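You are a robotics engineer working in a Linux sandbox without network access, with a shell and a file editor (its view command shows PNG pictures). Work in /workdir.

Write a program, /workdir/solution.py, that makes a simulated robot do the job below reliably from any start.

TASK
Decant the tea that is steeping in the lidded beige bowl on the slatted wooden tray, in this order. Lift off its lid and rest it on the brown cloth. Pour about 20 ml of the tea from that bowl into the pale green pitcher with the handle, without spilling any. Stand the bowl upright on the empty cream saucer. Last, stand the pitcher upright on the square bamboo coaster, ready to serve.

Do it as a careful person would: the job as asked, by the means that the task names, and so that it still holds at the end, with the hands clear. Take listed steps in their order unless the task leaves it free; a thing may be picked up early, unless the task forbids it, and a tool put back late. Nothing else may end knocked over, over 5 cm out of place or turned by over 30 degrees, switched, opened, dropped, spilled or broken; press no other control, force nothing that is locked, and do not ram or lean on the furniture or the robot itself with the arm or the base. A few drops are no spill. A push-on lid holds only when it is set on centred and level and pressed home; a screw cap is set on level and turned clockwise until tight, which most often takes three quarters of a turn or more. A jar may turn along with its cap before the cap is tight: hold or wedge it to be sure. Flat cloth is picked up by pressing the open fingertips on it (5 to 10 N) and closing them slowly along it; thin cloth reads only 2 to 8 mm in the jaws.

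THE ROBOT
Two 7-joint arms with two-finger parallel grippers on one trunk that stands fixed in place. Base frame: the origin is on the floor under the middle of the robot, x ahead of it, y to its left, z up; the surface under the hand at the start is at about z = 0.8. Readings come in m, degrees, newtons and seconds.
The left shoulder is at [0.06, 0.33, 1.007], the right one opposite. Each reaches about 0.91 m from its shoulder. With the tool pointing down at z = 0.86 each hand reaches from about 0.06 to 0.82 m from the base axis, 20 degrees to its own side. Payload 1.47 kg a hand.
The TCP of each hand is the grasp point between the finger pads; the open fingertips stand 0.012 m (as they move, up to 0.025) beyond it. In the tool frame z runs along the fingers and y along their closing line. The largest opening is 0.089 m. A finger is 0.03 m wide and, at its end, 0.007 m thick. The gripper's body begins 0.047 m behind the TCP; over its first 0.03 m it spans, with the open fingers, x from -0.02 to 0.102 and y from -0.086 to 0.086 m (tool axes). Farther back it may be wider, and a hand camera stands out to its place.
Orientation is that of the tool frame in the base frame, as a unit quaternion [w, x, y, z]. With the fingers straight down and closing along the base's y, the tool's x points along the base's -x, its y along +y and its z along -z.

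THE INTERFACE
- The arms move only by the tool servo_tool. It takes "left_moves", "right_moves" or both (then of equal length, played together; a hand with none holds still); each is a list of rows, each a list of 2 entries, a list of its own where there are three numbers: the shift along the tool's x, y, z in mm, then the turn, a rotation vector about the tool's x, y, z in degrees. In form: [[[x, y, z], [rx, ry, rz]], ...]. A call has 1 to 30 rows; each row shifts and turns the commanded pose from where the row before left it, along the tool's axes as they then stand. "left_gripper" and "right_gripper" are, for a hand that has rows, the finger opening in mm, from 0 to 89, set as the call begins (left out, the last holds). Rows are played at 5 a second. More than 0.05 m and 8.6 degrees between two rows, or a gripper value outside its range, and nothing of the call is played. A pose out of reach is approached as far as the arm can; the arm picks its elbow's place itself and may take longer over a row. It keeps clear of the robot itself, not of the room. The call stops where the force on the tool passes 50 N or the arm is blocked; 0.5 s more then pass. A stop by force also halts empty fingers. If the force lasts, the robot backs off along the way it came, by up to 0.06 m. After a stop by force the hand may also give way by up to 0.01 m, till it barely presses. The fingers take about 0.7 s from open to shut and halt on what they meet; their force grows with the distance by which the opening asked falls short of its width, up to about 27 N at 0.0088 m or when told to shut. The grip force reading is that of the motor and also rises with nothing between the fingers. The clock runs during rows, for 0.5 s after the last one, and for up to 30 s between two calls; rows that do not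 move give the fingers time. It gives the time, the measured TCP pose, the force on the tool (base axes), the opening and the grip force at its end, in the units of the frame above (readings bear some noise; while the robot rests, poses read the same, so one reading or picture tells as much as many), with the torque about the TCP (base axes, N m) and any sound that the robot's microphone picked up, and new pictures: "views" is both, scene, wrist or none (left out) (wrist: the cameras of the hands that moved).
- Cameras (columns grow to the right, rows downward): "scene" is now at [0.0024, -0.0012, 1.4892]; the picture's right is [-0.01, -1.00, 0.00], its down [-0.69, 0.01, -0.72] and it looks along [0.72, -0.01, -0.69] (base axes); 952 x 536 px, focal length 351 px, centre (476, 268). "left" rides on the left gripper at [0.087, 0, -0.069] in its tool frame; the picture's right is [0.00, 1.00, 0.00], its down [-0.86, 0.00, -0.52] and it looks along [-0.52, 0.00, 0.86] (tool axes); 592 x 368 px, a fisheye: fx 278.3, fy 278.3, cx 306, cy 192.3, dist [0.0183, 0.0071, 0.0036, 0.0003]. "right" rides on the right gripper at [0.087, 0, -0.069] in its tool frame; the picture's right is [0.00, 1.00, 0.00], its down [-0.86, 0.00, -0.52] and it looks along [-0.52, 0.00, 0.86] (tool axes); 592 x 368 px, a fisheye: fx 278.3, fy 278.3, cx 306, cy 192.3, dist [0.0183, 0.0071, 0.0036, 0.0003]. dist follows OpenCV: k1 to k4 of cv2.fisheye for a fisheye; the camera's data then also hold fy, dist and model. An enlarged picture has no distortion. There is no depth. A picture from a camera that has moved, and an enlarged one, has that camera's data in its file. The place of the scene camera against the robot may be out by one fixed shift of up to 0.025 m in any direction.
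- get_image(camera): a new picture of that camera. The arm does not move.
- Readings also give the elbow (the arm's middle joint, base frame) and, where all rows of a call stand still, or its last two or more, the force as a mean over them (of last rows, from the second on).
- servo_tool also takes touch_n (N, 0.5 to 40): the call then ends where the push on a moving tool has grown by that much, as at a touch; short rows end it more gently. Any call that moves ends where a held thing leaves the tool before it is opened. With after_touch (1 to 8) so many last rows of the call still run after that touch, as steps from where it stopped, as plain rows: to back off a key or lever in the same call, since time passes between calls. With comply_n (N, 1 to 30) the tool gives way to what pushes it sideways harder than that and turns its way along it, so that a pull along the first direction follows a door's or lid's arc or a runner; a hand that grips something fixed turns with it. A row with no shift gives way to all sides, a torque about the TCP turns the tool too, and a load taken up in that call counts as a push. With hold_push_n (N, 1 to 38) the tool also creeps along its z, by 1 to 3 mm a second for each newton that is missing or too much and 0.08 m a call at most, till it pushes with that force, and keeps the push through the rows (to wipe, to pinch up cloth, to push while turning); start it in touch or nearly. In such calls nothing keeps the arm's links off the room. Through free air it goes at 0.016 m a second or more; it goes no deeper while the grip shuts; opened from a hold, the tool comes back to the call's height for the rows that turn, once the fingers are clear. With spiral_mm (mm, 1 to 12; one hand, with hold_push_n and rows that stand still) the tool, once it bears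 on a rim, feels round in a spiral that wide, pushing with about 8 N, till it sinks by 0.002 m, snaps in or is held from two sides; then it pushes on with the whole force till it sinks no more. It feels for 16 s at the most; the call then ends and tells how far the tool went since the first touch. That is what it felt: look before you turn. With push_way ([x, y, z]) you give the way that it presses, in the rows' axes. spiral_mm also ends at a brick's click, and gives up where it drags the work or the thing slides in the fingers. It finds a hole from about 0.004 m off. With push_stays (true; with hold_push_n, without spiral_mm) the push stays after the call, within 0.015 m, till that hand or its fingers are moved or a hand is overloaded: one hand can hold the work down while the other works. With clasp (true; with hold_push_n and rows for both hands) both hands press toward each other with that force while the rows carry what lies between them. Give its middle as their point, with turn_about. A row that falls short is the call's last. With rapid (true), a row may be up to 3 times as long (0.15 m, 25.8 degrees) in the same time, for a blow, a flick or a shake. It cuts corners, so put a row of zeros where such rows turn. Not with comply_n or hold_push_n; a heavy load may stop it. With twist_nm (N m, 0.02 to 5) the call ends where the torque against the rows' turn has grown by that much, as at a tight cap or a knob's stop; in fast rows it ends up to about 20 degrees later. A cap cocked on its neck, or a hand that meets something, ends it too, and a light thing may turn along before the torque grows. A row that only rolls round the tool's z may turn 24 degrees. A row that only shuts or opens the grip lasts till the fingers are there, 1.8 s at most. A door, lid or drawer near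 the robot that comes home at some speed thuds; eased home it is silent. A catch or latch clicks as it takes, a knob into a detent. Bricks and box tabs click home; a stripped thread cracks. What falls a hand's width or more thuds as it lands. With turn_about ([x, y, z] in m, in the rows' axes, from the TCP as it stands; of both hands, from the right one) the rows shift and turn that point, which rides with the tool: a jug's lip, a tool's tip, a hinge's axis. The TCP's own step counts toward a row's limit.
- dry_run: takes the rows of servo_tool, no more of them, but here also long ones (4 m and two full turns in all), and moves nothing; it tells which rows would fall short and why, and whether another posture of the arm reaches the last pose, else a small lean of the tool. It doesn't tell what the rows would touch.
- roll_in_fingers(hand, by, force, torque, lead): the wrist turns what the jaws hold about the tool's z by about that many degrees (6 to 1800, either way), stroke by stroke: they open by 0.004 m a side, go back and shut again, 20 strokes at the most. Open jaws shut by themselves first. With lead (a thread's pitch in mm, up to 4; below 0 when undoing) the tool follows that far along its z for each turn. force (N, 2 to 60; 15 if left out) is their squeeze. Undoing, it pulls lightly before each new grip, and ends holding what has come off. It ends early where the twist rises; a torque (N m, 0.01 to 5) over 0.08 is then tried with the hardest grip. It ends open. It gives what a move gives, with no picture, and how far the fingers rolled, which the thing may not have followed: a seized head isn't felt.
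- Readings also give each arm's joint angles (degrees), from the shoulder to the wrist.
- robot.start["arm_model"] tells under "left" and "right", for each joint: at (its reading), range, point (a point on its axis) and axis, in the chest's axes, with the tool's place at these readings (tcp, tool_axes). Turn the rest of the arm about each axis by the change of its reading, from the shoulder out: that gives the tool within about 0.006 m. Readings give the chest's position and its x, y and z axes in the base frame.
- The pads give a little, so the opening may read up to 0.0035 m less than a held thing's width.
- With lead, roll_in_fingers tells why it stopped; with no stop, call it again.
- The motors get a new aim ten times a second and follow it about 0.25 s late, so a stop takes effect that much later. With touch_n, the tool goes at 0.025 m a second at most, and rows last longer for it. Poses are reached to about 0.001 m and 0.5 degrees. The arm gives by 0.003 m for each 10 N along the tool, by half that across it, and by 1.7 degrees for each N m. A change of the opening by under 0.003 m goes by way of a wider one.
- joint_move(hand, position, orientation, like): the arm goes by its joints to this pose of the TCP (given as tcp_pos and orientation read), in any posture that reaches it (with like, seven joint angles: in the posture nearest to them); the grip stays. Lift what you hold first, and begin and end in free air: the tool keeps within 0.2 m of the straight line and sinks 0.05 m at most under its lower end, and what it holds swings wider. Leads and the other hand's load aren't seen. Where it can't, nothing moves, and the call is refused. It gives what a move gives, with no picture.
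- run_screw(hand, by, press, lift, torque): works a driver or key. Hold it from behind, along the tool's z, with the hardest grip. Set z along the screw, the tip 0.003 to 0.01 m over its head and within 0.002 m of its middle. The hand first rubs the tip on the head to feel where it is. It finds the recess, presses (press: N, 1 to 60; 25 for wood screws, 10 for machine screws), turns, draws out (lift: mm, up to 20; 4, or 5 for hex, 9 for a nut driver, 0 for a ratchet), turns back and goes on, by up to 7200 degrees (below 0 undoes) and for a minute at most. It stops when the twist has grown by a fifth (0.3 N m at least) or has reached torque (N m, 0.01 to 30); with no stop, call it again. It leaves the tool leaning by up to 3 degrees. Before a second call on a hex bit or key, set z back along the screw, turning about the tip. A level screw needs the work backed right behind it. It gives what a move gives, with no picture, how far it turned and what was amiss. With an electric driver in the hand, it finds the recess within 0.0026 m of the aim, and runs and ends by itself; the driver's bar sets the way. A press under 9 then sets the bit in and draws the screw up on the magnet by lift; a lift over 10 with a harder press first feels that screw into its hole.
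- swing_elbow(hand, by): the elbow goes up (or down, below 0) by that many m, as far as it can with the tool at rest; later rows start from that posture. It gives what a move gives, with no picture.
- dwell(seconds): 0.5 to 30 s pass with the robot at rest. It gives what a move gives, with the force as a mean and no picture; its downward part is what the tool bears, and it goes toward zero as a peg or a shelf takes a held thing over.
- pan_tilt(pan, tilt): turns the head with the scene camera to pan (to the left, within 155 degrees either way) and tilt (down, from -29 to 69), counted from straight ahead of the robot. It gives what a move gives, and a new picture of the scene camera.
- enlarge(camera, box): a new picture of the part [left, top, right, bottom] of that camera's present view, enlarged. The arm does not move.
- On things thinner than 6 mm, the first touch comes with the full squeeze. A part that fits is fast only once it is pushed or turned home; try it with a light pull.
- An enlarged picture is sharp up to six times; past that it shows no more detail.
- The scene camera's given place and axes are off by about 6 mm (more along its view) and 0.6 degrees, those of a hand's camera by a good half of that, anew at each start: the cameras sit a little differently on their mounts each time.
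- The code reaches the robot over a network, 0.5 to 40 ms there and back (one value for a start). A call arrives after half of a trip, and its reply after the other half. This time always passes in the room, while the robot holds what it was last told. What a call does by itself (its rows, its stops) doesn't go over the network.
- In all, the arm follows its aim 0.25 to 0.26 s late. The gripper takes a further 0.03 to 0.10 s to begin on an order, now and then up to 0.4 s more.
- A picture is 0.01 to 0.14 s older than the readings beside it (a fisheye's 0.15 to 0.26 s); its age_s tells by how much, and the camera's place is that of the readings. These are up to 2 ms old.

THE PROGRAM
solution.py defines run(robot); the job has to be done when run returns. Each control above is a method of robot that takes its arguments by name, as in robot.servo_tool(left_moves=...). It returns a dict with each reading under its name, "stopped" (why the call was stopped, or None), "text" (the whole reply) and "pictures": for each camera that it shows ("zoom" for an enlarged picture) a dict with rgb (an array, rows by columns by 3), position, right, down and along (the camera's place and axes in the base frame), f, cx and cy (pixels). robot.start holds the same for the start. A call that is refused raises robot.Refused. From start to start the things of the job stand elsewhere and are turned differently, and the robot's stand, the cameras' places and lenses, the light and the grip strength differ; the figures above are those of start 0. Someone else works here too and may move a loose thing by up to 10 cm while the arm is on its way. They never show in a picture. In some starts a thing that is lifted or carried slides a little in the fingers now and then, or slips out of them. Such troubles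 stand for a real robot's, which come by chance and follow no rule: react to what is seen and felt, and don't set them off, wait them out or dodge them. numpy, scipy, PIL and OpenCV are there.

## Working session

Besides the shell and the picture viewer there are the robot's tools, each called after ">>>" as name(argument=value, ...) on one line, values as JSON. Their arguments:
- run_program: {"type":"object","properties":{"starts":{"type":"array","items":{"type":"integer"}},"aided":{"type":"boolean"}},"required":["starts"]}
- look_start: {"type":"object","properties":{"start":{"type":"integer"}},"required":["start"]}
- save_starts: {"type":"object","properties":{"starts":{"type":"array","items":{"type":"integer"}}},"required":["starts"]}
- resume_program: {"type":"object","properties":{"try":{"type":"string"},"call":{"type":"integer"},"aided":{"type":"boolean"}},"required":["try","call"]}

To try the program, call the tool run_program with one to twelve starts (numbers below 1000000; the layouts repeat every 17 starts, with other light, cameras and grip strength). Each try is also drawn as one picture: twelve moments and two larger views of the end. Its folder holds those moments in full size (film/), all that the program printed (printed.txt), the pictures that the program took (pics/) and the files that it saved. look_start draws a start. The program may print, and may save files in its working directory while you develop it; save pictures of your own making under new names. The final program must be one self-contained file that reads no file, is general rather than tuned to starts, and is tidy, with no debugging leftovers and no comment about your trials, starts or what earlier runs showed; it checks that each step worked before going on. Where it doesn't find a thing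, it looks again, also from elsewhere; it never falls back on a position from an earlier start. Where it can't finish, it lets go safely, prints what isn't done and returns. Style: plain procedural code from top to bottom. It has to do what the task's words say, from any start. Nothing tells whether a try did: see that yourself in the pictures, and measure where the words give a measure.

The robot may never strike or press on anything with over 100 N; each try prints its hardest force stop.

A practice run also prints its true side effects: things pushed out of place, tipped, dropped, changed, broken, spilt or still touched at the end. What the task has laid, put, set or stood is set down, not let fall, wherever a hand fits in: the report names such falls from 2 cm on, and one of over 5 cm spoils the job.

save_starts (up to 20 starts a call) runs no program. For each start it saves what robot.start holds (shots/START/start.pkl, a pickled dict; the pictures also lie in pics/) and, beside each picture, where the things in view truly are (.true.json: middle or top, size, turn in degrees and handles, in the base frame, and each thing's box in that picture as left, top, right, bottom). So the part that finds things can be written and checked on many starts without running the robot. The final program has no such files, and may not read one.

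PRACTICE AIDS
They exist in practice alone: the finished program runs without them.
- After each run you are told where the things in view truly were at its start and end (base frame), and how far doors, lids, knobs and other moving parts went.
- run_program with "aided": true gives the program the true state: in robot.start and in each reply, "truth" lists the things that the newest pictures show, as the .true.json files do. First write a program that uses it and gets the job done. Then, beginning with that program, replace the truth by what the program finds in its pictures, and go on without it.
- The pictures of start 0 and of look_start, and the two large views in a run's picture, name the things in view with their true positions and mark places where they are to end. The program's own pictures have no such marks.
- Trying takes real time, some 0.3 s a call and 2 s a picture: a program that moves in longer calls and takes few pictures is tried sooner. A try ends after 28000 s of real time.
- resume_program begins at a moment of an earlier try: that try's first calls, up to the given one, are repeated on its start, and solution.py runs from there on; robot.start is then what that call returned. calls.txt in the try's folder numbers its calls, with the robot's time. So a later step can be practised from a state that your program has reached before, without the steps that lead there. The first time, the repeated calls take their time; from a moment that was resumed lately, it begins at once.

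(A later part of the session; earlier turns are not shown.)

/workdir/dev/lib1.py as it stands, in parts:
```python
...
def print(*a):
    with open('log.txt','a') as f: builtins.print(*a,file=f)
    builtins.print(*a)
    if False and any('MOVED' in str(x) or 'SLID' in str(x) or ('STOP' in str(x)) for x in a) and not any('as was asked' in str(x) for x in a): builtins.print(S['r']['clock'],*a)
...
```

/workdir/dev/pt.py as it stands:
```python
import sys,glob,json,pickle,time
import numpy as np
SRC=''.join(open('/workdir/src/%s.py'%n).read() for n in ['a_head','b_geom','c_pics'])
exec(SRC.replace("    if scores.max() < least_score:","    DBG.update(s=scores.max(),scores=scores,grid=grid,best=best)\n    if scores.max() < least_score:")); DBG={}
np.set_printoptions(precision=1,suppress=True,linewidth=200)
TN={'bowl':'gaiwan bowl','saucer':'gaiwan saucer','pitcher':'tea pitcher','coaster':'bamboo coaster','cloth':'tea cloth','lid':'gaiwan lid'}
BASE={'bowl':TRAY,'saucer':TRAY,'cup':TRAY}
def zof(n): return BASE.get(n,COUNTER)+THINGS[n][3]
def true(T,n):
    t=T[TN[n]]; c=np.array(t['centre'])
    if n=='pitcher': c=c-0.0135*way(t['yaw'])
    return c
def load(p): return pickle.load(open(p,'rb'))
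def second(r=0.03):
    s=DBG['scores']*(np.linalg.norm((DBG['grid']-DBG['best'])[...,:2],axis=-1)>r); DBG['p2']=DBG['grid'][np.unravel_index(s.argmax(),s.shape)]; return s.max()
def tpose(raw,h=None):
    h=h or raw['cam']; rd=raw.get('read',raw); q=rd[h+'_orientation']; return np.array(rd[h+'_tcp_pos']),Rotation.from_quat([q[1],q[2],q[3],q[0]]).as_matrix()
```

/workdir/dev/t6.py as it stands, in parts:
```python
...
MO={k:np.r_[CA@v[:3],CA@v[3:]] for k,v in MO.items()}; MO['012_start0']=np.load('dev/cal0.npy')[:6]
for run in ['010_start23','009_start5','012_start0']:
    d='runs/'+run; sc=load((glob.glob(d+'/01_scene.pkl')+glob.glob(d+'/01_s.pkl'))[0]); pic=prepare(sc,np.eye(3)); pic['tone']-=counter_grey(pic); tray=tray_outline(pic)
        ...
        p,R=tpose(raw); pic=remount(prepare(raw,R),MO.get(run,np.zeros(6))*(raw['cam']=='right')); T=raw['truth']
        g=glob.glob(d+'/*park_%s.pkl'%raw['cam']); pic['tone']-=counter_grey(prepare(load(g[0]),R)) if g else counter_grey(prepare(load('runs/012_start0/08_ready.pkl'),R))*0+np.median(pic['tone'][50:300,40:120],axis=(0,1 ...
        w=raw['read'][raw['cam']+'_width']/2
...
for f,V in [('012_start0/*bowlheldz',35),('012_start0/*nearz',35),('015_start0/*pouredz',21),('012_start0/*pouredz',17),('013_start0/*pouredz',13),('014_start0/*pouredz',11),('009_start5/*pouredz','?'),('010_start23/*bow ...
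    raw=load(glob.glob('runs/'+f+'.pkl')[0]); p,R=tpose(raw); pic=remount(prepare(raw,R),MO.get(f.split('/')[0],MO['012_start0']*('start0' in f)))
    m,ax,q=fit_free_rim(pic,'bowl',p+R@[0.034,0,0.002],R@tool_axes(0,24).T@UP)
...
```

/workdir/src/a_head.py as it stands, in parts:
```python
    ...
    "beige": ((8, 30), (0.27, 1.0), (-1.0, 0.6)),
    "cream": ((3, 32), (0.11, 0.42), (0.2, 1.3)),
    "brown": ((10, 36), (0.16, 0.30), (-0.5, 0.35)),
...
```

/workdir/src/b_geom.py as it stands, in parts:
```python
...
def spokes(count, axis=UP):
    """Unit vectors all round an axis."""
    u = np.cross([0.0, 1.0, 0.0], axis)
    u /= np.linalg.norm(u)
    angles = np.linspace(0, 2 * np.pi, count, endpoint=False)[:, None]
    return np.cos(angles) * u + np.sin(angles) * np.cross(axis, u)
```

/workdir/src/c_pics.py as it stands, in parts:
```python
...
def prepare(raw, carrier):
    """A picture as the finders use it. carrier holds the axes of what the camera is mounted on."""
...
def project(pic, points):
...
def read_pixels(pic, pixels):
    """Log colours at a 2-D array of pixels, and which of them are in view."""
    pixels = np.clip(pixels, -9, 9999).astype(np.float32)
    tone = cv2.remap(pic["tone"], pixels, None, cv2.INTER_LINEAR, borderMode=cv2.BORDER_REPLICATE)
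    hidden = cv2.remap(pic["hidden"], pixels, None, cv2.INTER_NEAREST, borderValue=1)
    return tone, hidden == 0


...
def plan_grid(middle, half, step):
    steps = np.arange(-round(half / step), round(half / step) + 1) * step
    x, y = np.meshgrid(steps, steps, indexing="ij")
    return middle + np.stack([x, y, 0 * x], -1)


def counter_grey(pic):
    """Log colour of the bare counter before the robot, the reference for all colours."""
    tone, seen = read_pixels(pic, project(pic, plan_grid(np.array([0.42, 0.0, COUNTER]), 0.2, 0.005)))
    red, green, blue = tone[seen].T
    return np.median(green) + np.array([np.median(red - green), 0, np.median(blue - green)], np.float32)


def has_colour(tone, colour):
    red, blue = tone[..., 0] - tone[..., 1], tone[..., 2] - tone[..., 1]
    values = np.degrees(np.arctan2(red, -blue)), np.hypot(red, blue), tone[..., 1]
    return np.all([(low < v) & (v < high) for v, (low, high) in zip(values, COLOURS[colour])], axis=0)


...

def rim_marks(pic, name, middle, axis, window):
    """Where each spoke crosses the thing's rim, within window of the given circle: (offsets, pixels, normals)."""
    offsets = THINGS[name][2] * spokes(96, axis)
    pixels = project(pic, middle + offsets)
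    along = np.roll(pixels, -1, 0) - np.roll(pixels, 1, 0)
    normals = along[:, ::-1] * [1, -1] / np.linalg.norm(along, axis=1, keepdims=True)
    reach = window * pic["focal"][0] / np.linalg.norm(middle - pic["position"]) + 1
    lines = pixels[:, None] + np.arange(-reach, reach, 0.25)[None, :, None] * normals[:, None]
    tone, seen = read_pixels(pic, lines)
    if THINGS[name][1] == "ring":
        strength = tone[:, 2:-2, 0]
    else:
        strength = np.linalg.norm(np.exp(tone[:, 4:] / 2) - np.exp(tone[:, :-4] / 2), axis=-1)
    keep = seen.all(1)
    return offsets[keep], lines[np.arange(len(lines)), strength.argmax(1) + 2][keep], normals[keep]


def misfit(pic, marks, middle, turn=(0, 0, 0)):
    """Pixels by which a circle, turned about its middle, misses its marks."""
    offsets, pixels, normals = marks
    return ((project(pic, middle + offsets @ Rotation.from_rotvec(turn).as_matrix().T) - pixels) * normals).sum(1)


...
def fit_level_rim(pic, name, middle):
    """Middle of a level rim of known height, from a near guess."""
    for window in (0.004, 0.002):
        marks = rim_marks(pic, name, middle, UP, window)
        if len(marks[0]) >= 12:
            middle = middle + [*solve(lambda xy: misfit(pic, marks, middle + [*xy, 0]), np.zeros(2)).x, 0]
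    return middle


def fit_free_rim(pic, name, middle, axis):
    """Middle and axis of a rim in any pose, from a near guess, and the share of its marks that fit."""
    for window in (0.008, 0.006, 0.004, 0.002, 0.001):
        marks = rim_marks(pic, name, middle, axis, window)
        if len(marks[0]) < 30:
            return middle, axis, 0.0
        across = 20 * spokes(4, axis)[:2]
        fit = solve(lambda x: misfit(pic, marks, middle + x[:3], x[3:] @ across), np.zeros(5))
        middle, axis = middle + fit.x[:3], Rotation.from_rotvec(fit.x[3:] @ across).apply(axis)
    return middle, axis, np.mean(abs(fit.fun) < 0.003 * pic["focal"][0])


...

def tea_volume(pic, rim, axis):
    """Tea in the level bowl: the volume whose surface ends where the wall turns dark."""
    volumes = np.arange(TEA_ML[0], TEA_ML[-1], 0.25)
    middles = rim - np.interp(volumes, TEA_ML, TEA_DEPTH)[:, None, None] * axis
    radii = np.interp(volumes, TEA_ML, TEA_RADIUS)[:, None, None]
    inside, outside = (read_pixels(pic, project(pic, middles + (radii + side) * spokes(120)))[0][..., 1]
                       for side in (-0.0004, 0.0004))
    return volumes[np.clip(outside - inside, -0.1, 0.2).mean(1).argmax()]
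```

View /workdir/dev/m.png

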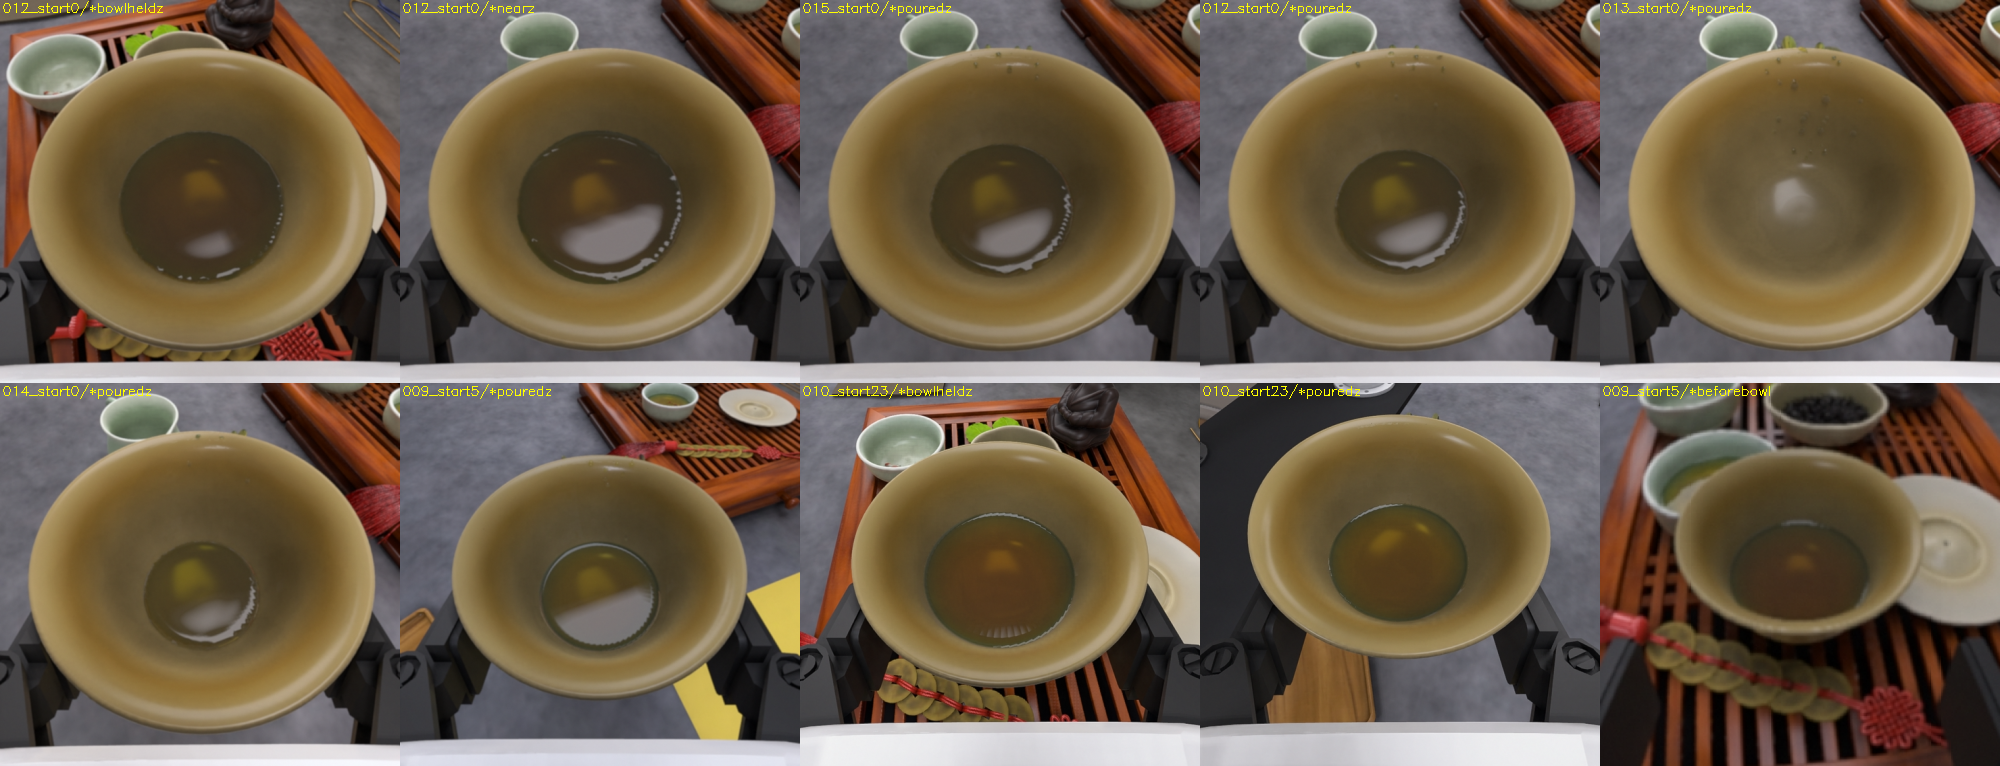

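```bash
cd /workdir && python3 - <<'E'
s=open('src/c_pics.py').read()
i=s.index('def rim_marks'); j=s.index('def misfit')
s=s[:i]+'''def rim_marks(pic, name, middle, axis, window):
    """Where each spoke crosses the thing's rim, within window of the given circle: (offsets, pixels, normals)."""
    colour, outline, radius = THINGS[name][:3]
    offsets = radius * spokes(96, axis)
    pixels = project(pic, middle + offsets)
    along = np.roll(pixels, -1, 0) - np.roll(pixels, 1, 0)
    normals = along[:, ::-1] * [-1, 1] / np.linalg.norm(along, axis=1, keepdims=True)
    scale = pic["focal"][0] / np.linalg.norm(middle - pic["position"])
    lines = pixels[:, None] + np.arange(-window * scale - 1, window * scale + 1, 0.25)[:, None] * normals[:, None]
    tone, seen = read_pixels(pic, lines)
    if outline == "ring":
        strength = tone[:, 2:-2, 0]
    else:
        inward = read_pixels(pic, lines[:, 2:-2] - 0.003 * scale * normals[:, None])[0]
        strength = np.linalg.norm(np.exp(tone[:, 4:] / 2) - np.exp(tone[:, :-4] / 2), axis=-1)
        strength *= 0.2 + has_colour(inward, colour)
    keep = seen.all(1)
    return offsets[keep], lines[np.arange(len(lines)), strength.argmax(1) + 2][keep], normals[keep]


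'''+s[j:]
s=s.replace("(0.008, 0.006, 0.004, 0.002, 0.001)","(0.016, 0.010, 0.006, 0.003, 0.0015)")
s=s.replace("    for window in (0.004, 0.002):","    for window in (0.006, 0.003, 0.0015):")
i=s.index('def tea_volume')
s=s[:i]+'''def tea_volume(pic, rim, axis):
    """Tea in the level bowl: the volume whose surface ends where the wall turns dark, or None."""
    volumes = np.arange(TEA_ML[0], TEA_ML[-1], 0.25)
    middles = rim - np.interp(volumes, TEA_ML, TEA_DEPTH)[:, None, None] * axis
    radii = np.interp(volumes, TEA_ML, TEA_RADIUS)[:, None, None]
    contrast = np.zeros(len(volumes))
    for shift in plan_grid(np.zeros(3), 0.0015, 0.0005).reshape(-1, 3):
        inside, outside = (read_pixels(pic, project(pic, middles + shift + (radii + side) * spokes(60)))[0][..., 1]
                           for side in (-0.0003, 0.0003))
        contrast = np.maximum(contrast, np.clip(outside - inside, -0.1, 0.25).mean(1))
    DBG['c']=contrast
    return volumes[contrast.argmax()] if contrast.max() > 0.07 else None
'''
open('src/c_pics.py','w').write(s)
s=open('dev/t6.py').read()
s=s.replace("MO['012_start0']*('start0' in f)))","MO['012_start0']*('start0' in f))); pic['tone']-=GREY(f.split('/')[0])")
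s=s.replace("for run in","def GREY(run):\n    g=glob.glob('runs/'+run+'/*park_right.pkl')\n    return counter_grey(prepare(load(g[0]),np.eye(3))) if g else counter_grey(prepare(load('shots/0/start.pkl')['pictures']['right'],np.eye(3)))\nfor run in",1)
s=s.replace("else counter_grey(prepare(load('runs/012_start0/08_ready.pkl'),R))*0+np.median(pic['tone'][50:300,40:120],axis=(0,1))","else GREY(run)")
s+='''    e=[]
    for dx,dz in ((10,0),(-10,0),(0,10),(0,-10),(8,8),(-8,8),(8,-8)):
        m2,ax2,q2=fit_free_rim(pic,'bowl',m+R@[dx/1000,0,dz/1000],Rotation.from_rotvec(R[:,1]*np.radians(dz)).apply(ax)); e.append('%.1f/%.2f'%(np.linalg.norm(m2-m)*1000,q2))
    print('        contrast %.3f median %.3f'%(DBG['c'].max(),np.median(DBG['c'])),*e)
'''
open('dev/t6.py','w').write(s)
E
python3 dev/t6.py | grep -v "^runs"
```

```text
     held [-1.1  1.1 -1.8] tilt 27.3 true 27 side -0.3 0.76
010_start23 18_nearpit pitcher [0.1 0.3] 0.95/0.38 0.07s
     held [-1.2  0.8 -2.7] tilt 31.6 true 31 side -0.1 0.81
010_start23 19_ready pitcher [0.1 0.2] 1.00/0.25 0.05s
010_start23 29_overpit pitcher [0.9 1. ] 0.74/0.12 0.05s
010_start23 31_beforepit pitcher [-0.   0.2] 0.69/0.14 0.06s
010_start23 36_pitdone pitcher [-0.   1.4] 0.71/0.12 0.07s
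     held [ 0.3  1.2 -2. ] tilt 26.8 true 26 side 1.6 0.83
010_start23 24_nearsaucer saucer [-1.6 -0.8] 1.00/0.48 0.13s
010_start23 13_overbowl saucer [-1.9  0.6] 1.00/0.24 0.13s
010_start23 13_overbowl bowl [0.3 1.3] 1.00/0.53 0.14s
010_start23 14_beforebowl bowl [0.3 1. ] 0.95/0.55 0.15s
010_start23 13_overbowl cup [-0.5  1.3] 0.54/0.08 0.06s
010_start23 27_bowldone bowl [0.1 0.5] 0.99/0.60 0.15s
010_start23 34_nearcoaster coaster [0. 2.] 0.90/0.63 0.25s
010_start23 35_overcoaster coaster [0. 2.] 0.90/0.56 0.24s
010_start23 33_pitheld coaster [2. 6.] 0.78/0.51 0.23s
010_start23 10_overcloth cloth [2. 4.] 0.88/0.72 0.40s
010_start23 12_liddone lid [1.8 4.9] 0.57/0.31 0.21s
     held [-0.2  0.4  3.7] tilt 1.0 true 1 side -0.4 0.82
009_start5 17_nearpit pitcher None 0.00/0.00 0.04s
     held [0.6 1.9 2. ] tilt 33.0 true 33 side 0.1 0.78
009_start5 18_ready pitcher [1.2 3.4] 0.91/0.16 0.07s
009_start5 29_overpit pitcher [1.7 0.4] 0.78/0.11 0.06s
009_start5 31_beforepit pitcher [-0.5 -0.3] 0.82/0.15 0.07s
009_start5 36_pitdone pitcher [2.8 0.9] 0.71/0.15 0.06s
     held [-0.3 -0.2  2.7] tilt 0.3 true 0 side 0.2 0.78
009_start5 25_nearsaucer saucer None 0.35/0.28 0.08s
009_start5 12_overbowl saucer [1.6 2.4] 0.78/0.33 0.15s
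009_start5 12_overbowl bowl [0.4 1.5] 0.99/0.51 0.10s
009_start5 13_beforebowl bowl [-1.3  1.4] 0.94/0.65 0.11s
009_start5 12_overbowl cup [-0.2  3.2] 0.54/0.10 0.03s
009_start5 28_bowldone bowl [0.2 7.2] 0.95/0.71 0.14s
009_start5 34_overcoaster coaster [4. 0.] 0.88/0.56 0.16s
009_start5 33_pitheld coaster None 0.00/0.00 0.16s
009_start5 09_overcloth cloth [0. 4.] 0.88/0.74 0.34s
009_start5 11_liddone lid [0.1 1.6] 0.59/0.33 0.08s
     held [-0.5  2.8  0.3] tilt 1.5 true 0 side -0.8 0.82
012_start0 06_near pitcher [ 4.2 -1.3] 0.90/0.16 0.05s
     held [-0.4  2.5 -0.9] tilt 31.6 true 32 side -0.3 0.9
012_start0 08_ready pitcher [ 1.9 -0.2] 0.93/0.20 0.05s
     held [-0.   2.8 -0.6] tilt 30.5 true 30 side -0.3 0.8
012_start0 12_nearsaucer saucer [ 0.2 -0.1] 1.00/0.38 0.10s
012_start0 02_beforebowl bowl [0.2 1.9] 0.90/0.60 0.10s
012_start0 16_bowldone bowl [0.6 2.2] 1.00/0.60 0.10s
top views
tea
012_start0/*bowlheldz 35 34.0 [31.1 -1.3  3.9] tilt -0.2 side -0.4 0 0.77
        contrast 0.157 median 0.032 10.0/0.00 0.1/0.78 0.0/0.77 0.1/0.78 0.0/0.77 0.0/0.77 11.3/0.00
012_start0/*nearz 35 36.25 [31.2 -0.9  4.5] tilt -0.2 side -0.6 0 0.9
        contrast 0.141 median 0.056 0.0/0.88 0.0/0.89 0.1/0.88 0.0/0.89 14.5/0.49 0.1/0.86 11.3/0.00
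015_start0/*pouredz 21 22.5 [31.4 -1.1  4.3] tilt -0.7 side -0.4 None 0.84
        contrast 0.120 median 0.029 0.0/0.86 0.0/0.83 0.0/0.86 0.0/0.85 0.8/0.72 0.0/0.84 11.3/0.00
012_start0/*pouredz 17 18.5 [31.5 -1.3  4.5] tilt -0.4 side -0.5 0 0.89
        contrast 0.103 median 0.020 0.0/0.86 0.0/0.86 0.0/0.89 0.0/0.86 0.0/0.88 0.0/0.89 11.3/0.00
013_start0/*pouredz 13 None [31.1 -1.   4.3] tilt -0.4 side -0.4 None 0.88
        contrast 0.018 median 0.013 0.0/0.88 0.0/0.88 0.0/0.88 0.0/0.89 0.8/0.75 0.0/0.88 11.3/0.00
014_start0/*pouredz 11 11.25 [31.2 -1.5  4.1] tilt -0.7 side -0.5 None 0.84
        contrast 0.098 median 0.017 0.0/0.84 0.0/0.84 0.0/0.84 0.0/0.85 0.7/0.73 0.0/0.81 11.3/0.00
009_start5/*pouredz ? 17.25 [30.3 -0.3  7.4] tilt -0.2 side -0.4 1 0.86
        contrast 0.145 median 0.027 0.8/0.72 0.0/0.85 0.0/0.85 0.0/0.86 0.0/0.86 0.0/0.85 0.0/0.86
010_start23/*bowlheldz 35 34.5 [25.9 -1.1  7.6] tilt 2.7 side -2.4 2 0.54
        contrast 0.109 median 0.039 4.5/0.82 4.5/0.82 4.5/0.83 4.5/0.82 4.5/0.82 4.5/0.82 4.5/0.82
010_start23/*pouredz ? 26.75 [35.5  0.3 14.2] tilt 3.6 side 1.5 3 0.88
        contrast 0.144 median 0.043 0.0/0.88 0.0/0.85 0.0/0.89 0.0/0.86 0.0/0.88 0.0/0.89 0.0/0.86
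012_start0/*bowlheld 35 33.75 [31.4 -1.3  3.7] tilt -0.3 side -0.2 0 0.79
        contrast 0.097 median 0.033 0.1/0.78 0.1/0.79 0.0/0.80 0.1/0.78 0.0/0.78 0.1/0.78 0.0/0.80
015_start0/*poured 21 17.75 [32.  -1.1  4.9] tilt -1.9 side -0.5 None 0.83
        contrast 0.090 median 0.028 0.9/0.85 0.8/0.83 0.0/0.80 0.7/0.80 0.9/0.85 0.0/0.82 0.7/0.80
012_start0/*poured 17 11.25 [31.7 -1.3  4.3] tilt -0.5 side -0.5 0 0.82
        contrast 0.078 median 0.021 0.1/0.79 0.2/0.84 0.1/0.84 0.1/0.82 0.2/0.84 0.1/0.83 0.1/0.84
014_start0/*poured 11 7.0 [31.2 -1.5  3.8] tilt -0.4 side -0.6 None 0.85
        contrast 0.073 median 0.018 0.1/0.84 0.2/0.81 0.1/0.84 0.1/0.84 0.9/0.82 0.1/0.85 0.0/0.84
009_start5/*bowlheld 35 33.5 [30.4 -0.2  7.3] tilt -3.1 side -0.4 3 0.71
        contrast 0.106 median 0.040 0.0/0.69 0.0/0.75 0.1/0.75 0.1/0.71 0.0/0.75 0.0/0.74 0.1/0.73
```

```bash
cd /workdir && python3 - <<'E'
s=open('src/c_pics.py').read()
s=s.replace('''    keep = seen.all(1)
    return offsets[keep], lines[np.arange(len(lines)), strength.argmax(1) + 2][keep], normals[keep]
''','''    best = np.where(seen[:, 4:] & seen[:, :-4], strength, -np.inf).argmax(1) + 2
    keep = read_pixels(pic, pixels[:, None] + np.array([[-2], [2]]) * normals[:, None])[1].all(1)
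    return offsets[keep], lines[np.arange(len(lines)), best][keep], normals[keep]
''')
s=s.replace('''        inside, outside = (read_pixels(pic, project(pic, middles + shift + (radii + side) * spokes(60)))[0][..., 1]
                           for side in (-0.0003, 0.0003))
        contrast = np.maximum(contrast, np.clip(outside - inside, -0.1, 0.25).mean(1))
''','''        inside, outside = (read_pixels(pic, project(pic, middles + shift + (radii + side) * spokes(60)))[0]
                           for side in (-0.0003, 0.0003))
        step = np.clip(outside[..., 1] - inside[..., 1], 0, 0.2) * has_colour(outside, "wall")
        contrast = np.maximum(contrast, step.mean(1))
''')
s=s.replace("contrast.max() > 0.07","contrast.max() > 0.05")
open('src/c_pics.py','w').write(s)
s=open('src/a_head.py').read()
s=s.replace('''    "cream": (''','''    "wall": ((0, 45), (0.27, 2.0), (-2.5, 0.6)),
    "cream": (''')
open('src/a_head.py','w').write(s)
E
python3 dev/t6.py | grep -v "^runs" | grep -E "held|z |poured|contrast|done|ready"
```

```text
     held [-1.1  1.1 -1.8] tilt 27.3 true 27 side -0.3 0.8
     held [-1.2  0.8 -2.7] tilt 31.6 true 31 side -0.1 0.8
010_start23 19_ready pitcher [0.1 0.2] 1.00/0.25 0.06s
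010_start23 36_pitdone pitcher [-0.   1.4] 0.71/0.12 0.06s
     held [ 0.3  1.4 -2.1] tilt 27.0 true 26 side 1.5 0.85
010_start23 27_bowldone bowl [0.1 0.5] 0.99/0.60 0.17s
010_start23 33_pitheld coaster [2. 6.] 0.78/0.51 0.18s
010_start23 12_liddone lid [1.8 4.9] 0.57/0.31 0.14s
     held [-0.2  0.4  3.6] tilt 1.0 true 1 side -0.4 0.8
     held [0.5 2.  2. ] tilt 33.0 true 33 side 0.0 0.78
009_start5 18_ready pitcher [1.2 3.4] 0.91/0.16 0.05s
009_start5 36_pitdone pitcher [2.8 0.9] 0.71/0.15 0.09s
     held [-0.2 -0.2  2.7] tilt 0.3 true 0 side 0.2 0.77
009_start5 28_bowldone bowl [0.2 7.2] 0.95/0.71 0.21s
009_start5 33_pitheld coaster None 0.00/0.00 0.23s
009_start5 11_liddone lid [0.1 1.6] 0.59/0.33 0.14s
     held [-0.3  2.7  0.3] tilt 1.3 true 0 side -0.4 0.82
     held [-0.3  2.7 -0.9] tilt 31.8 true 32 side -0.3 0.92
012_start0 08_ready pitcher [ 1.9 -0.2] 0.93/0.20 0.09s
     held [ 0.1  2.7 -0.6] tilt 30.4 true 30 side -0.2 0.82
012_start0 16_bowldone bowl [0.6 2.2] 1.00/0.60 0.15s
012_start0/*bowlheldz 35 34.0 [31.1 -1.4  3.8] tilt -0.1 side -0.4 0 0.78
        contrast 0.150 median 0.028 0.0/0.77 0.0/0.77 0.0/0.77 0.0/0.78 1.5/0.56 0.0/0.77 0.0/0.77
012_start0/*nearz 35 36.0 [31.2 -0.9  4.5] tilt -0.2 side -0.5 0 0.89
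        contrast 0.128 median 0.035 0.0/0.90 0.0/0.90 0.0/0.89 0.0/0.88 0.8/0.72 0.0/0.86 0.0/0.89
015_start0/*pouredz 21 22.5 [31.4 -1.1  4.3] tilt -0.8 side -0.4 None 0.86
        contrast 0.124 median 0.021 0.0/0.86 0.0/0.84 0.0/0.84 0.0/0.85 0.0/0.85 0.0/0.85 0.0/0.86
012_start0/*pouredz 17 18.5 [31.5 -1.3  4.5] tilt -0.4 side -0.5 0 0.88
        contrast 0.111 median 0.019 0.0/0.86 0.0/0.88 0.0/0.88 0.0/0.88 0.0/0.88 0.0/0.88 0.0/0.88
013_start0/*pouredz 13 None [31.1 -1.1  4.3] tilt -0.4 side -0.4 None 0.88
        contrast 0.019 median 0.015 0.8/0.74 0.0/0.88 0.0/0.88 0.0/0.89 0.0/0.88 0.8/0.74 0.0/0.88
014_start0/*pouredz 11 11.25 [31.2 -1.5  4.1] tilt -0.7 side -0.5 None 0.83
        contrast 0.098 median 0.018 0.8/0.73 0.0/0.84 0.8/0.73 0.0/0.83 0.8/0.73 0.8/0.72 0.0/0.83
009_start5/*pouredz ? 20.0 [30.3 -0.4  7.4] tilt -0.2 side -0.5 1 0.86
        contrast 0.119 median 0.028 0.8/0.71 0.8/0.72 0.0/0.85 0.0/0.85 0.0/0.85 0.0/0.85 0.0/0.86
010_start23/*bowlheldz 35 37.0 [27.   0.1 11.8] tilt -1.2 side -0.4 2 0.82
        contrast 0.110 median 0.038 0.0/0.82 0.0/0.82 0.0/0.82 0.0/0.82 0.0/0.82 0.0/0.82 0.0/0.82
010_start23/*pouredz ? 27.75 [35.5  0.3 14.2] tilt 3.6 side 1.5 3 0.88
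        contrast 0.138 median 0.040 0.0/0.89 0.0/0.86 0.0/0.86 0.0/0.88 8.7/0.52 0.0/0.85 0.0/0.89
012_start0/*bowlheld 35 33.5 [31.4 -1.3  3.7] tilt -0.3 side -0.2 0 0.78
        contrast 0.098 median 0.034 0.1/0.79 0.1/0.76 0.1/0.79 0.1/0.76 0.1/0.80 0.1/0.76 0.0/0.76
015_start0/*poured 21 22.75 [32.  -1.1  4.8] tilt -1.8 side -0.5 None 0.82
        contrast 0.075 median 0.021 0.1/0.80 0.0/0.82 0.1/0.82 0.0/0.80 0.1/0.80 0.1/0.81 0.1/0.80
012_start0/*poured 17 18.5 [32.  -1.2  5. ] tilt -1.4 side -0.3 0 0.8
        contrast 0.071 median 0.021 0.0/0.81 0.0/0.80 0.0/0.80 0.0/0.79 0.0/0.82 0.0/0.79 0.0/0.80
014_start0/*poured 11 11.75 [31.7 -1.4  4.7] tilt -1.8 side -0.4 None 0.78
        contrast 0.053 median 0.019 0.0/0.77 0.0/0.78 0.1/0.77 0.0/0.78 0.0/0.76 0.0/0.77 0.0/0.78
009_start5/*bowlheld 35 36.5 [30.4 -0.2  7.3] tilt -3.1 side -0.4 3 0.7
        contrast 0.094 median 0.039 0.1/0.74 0.6/0.68 0.1/0.73 0.1/0.75 0.1/0.72 0.0/0.72 0.0/0.74
```

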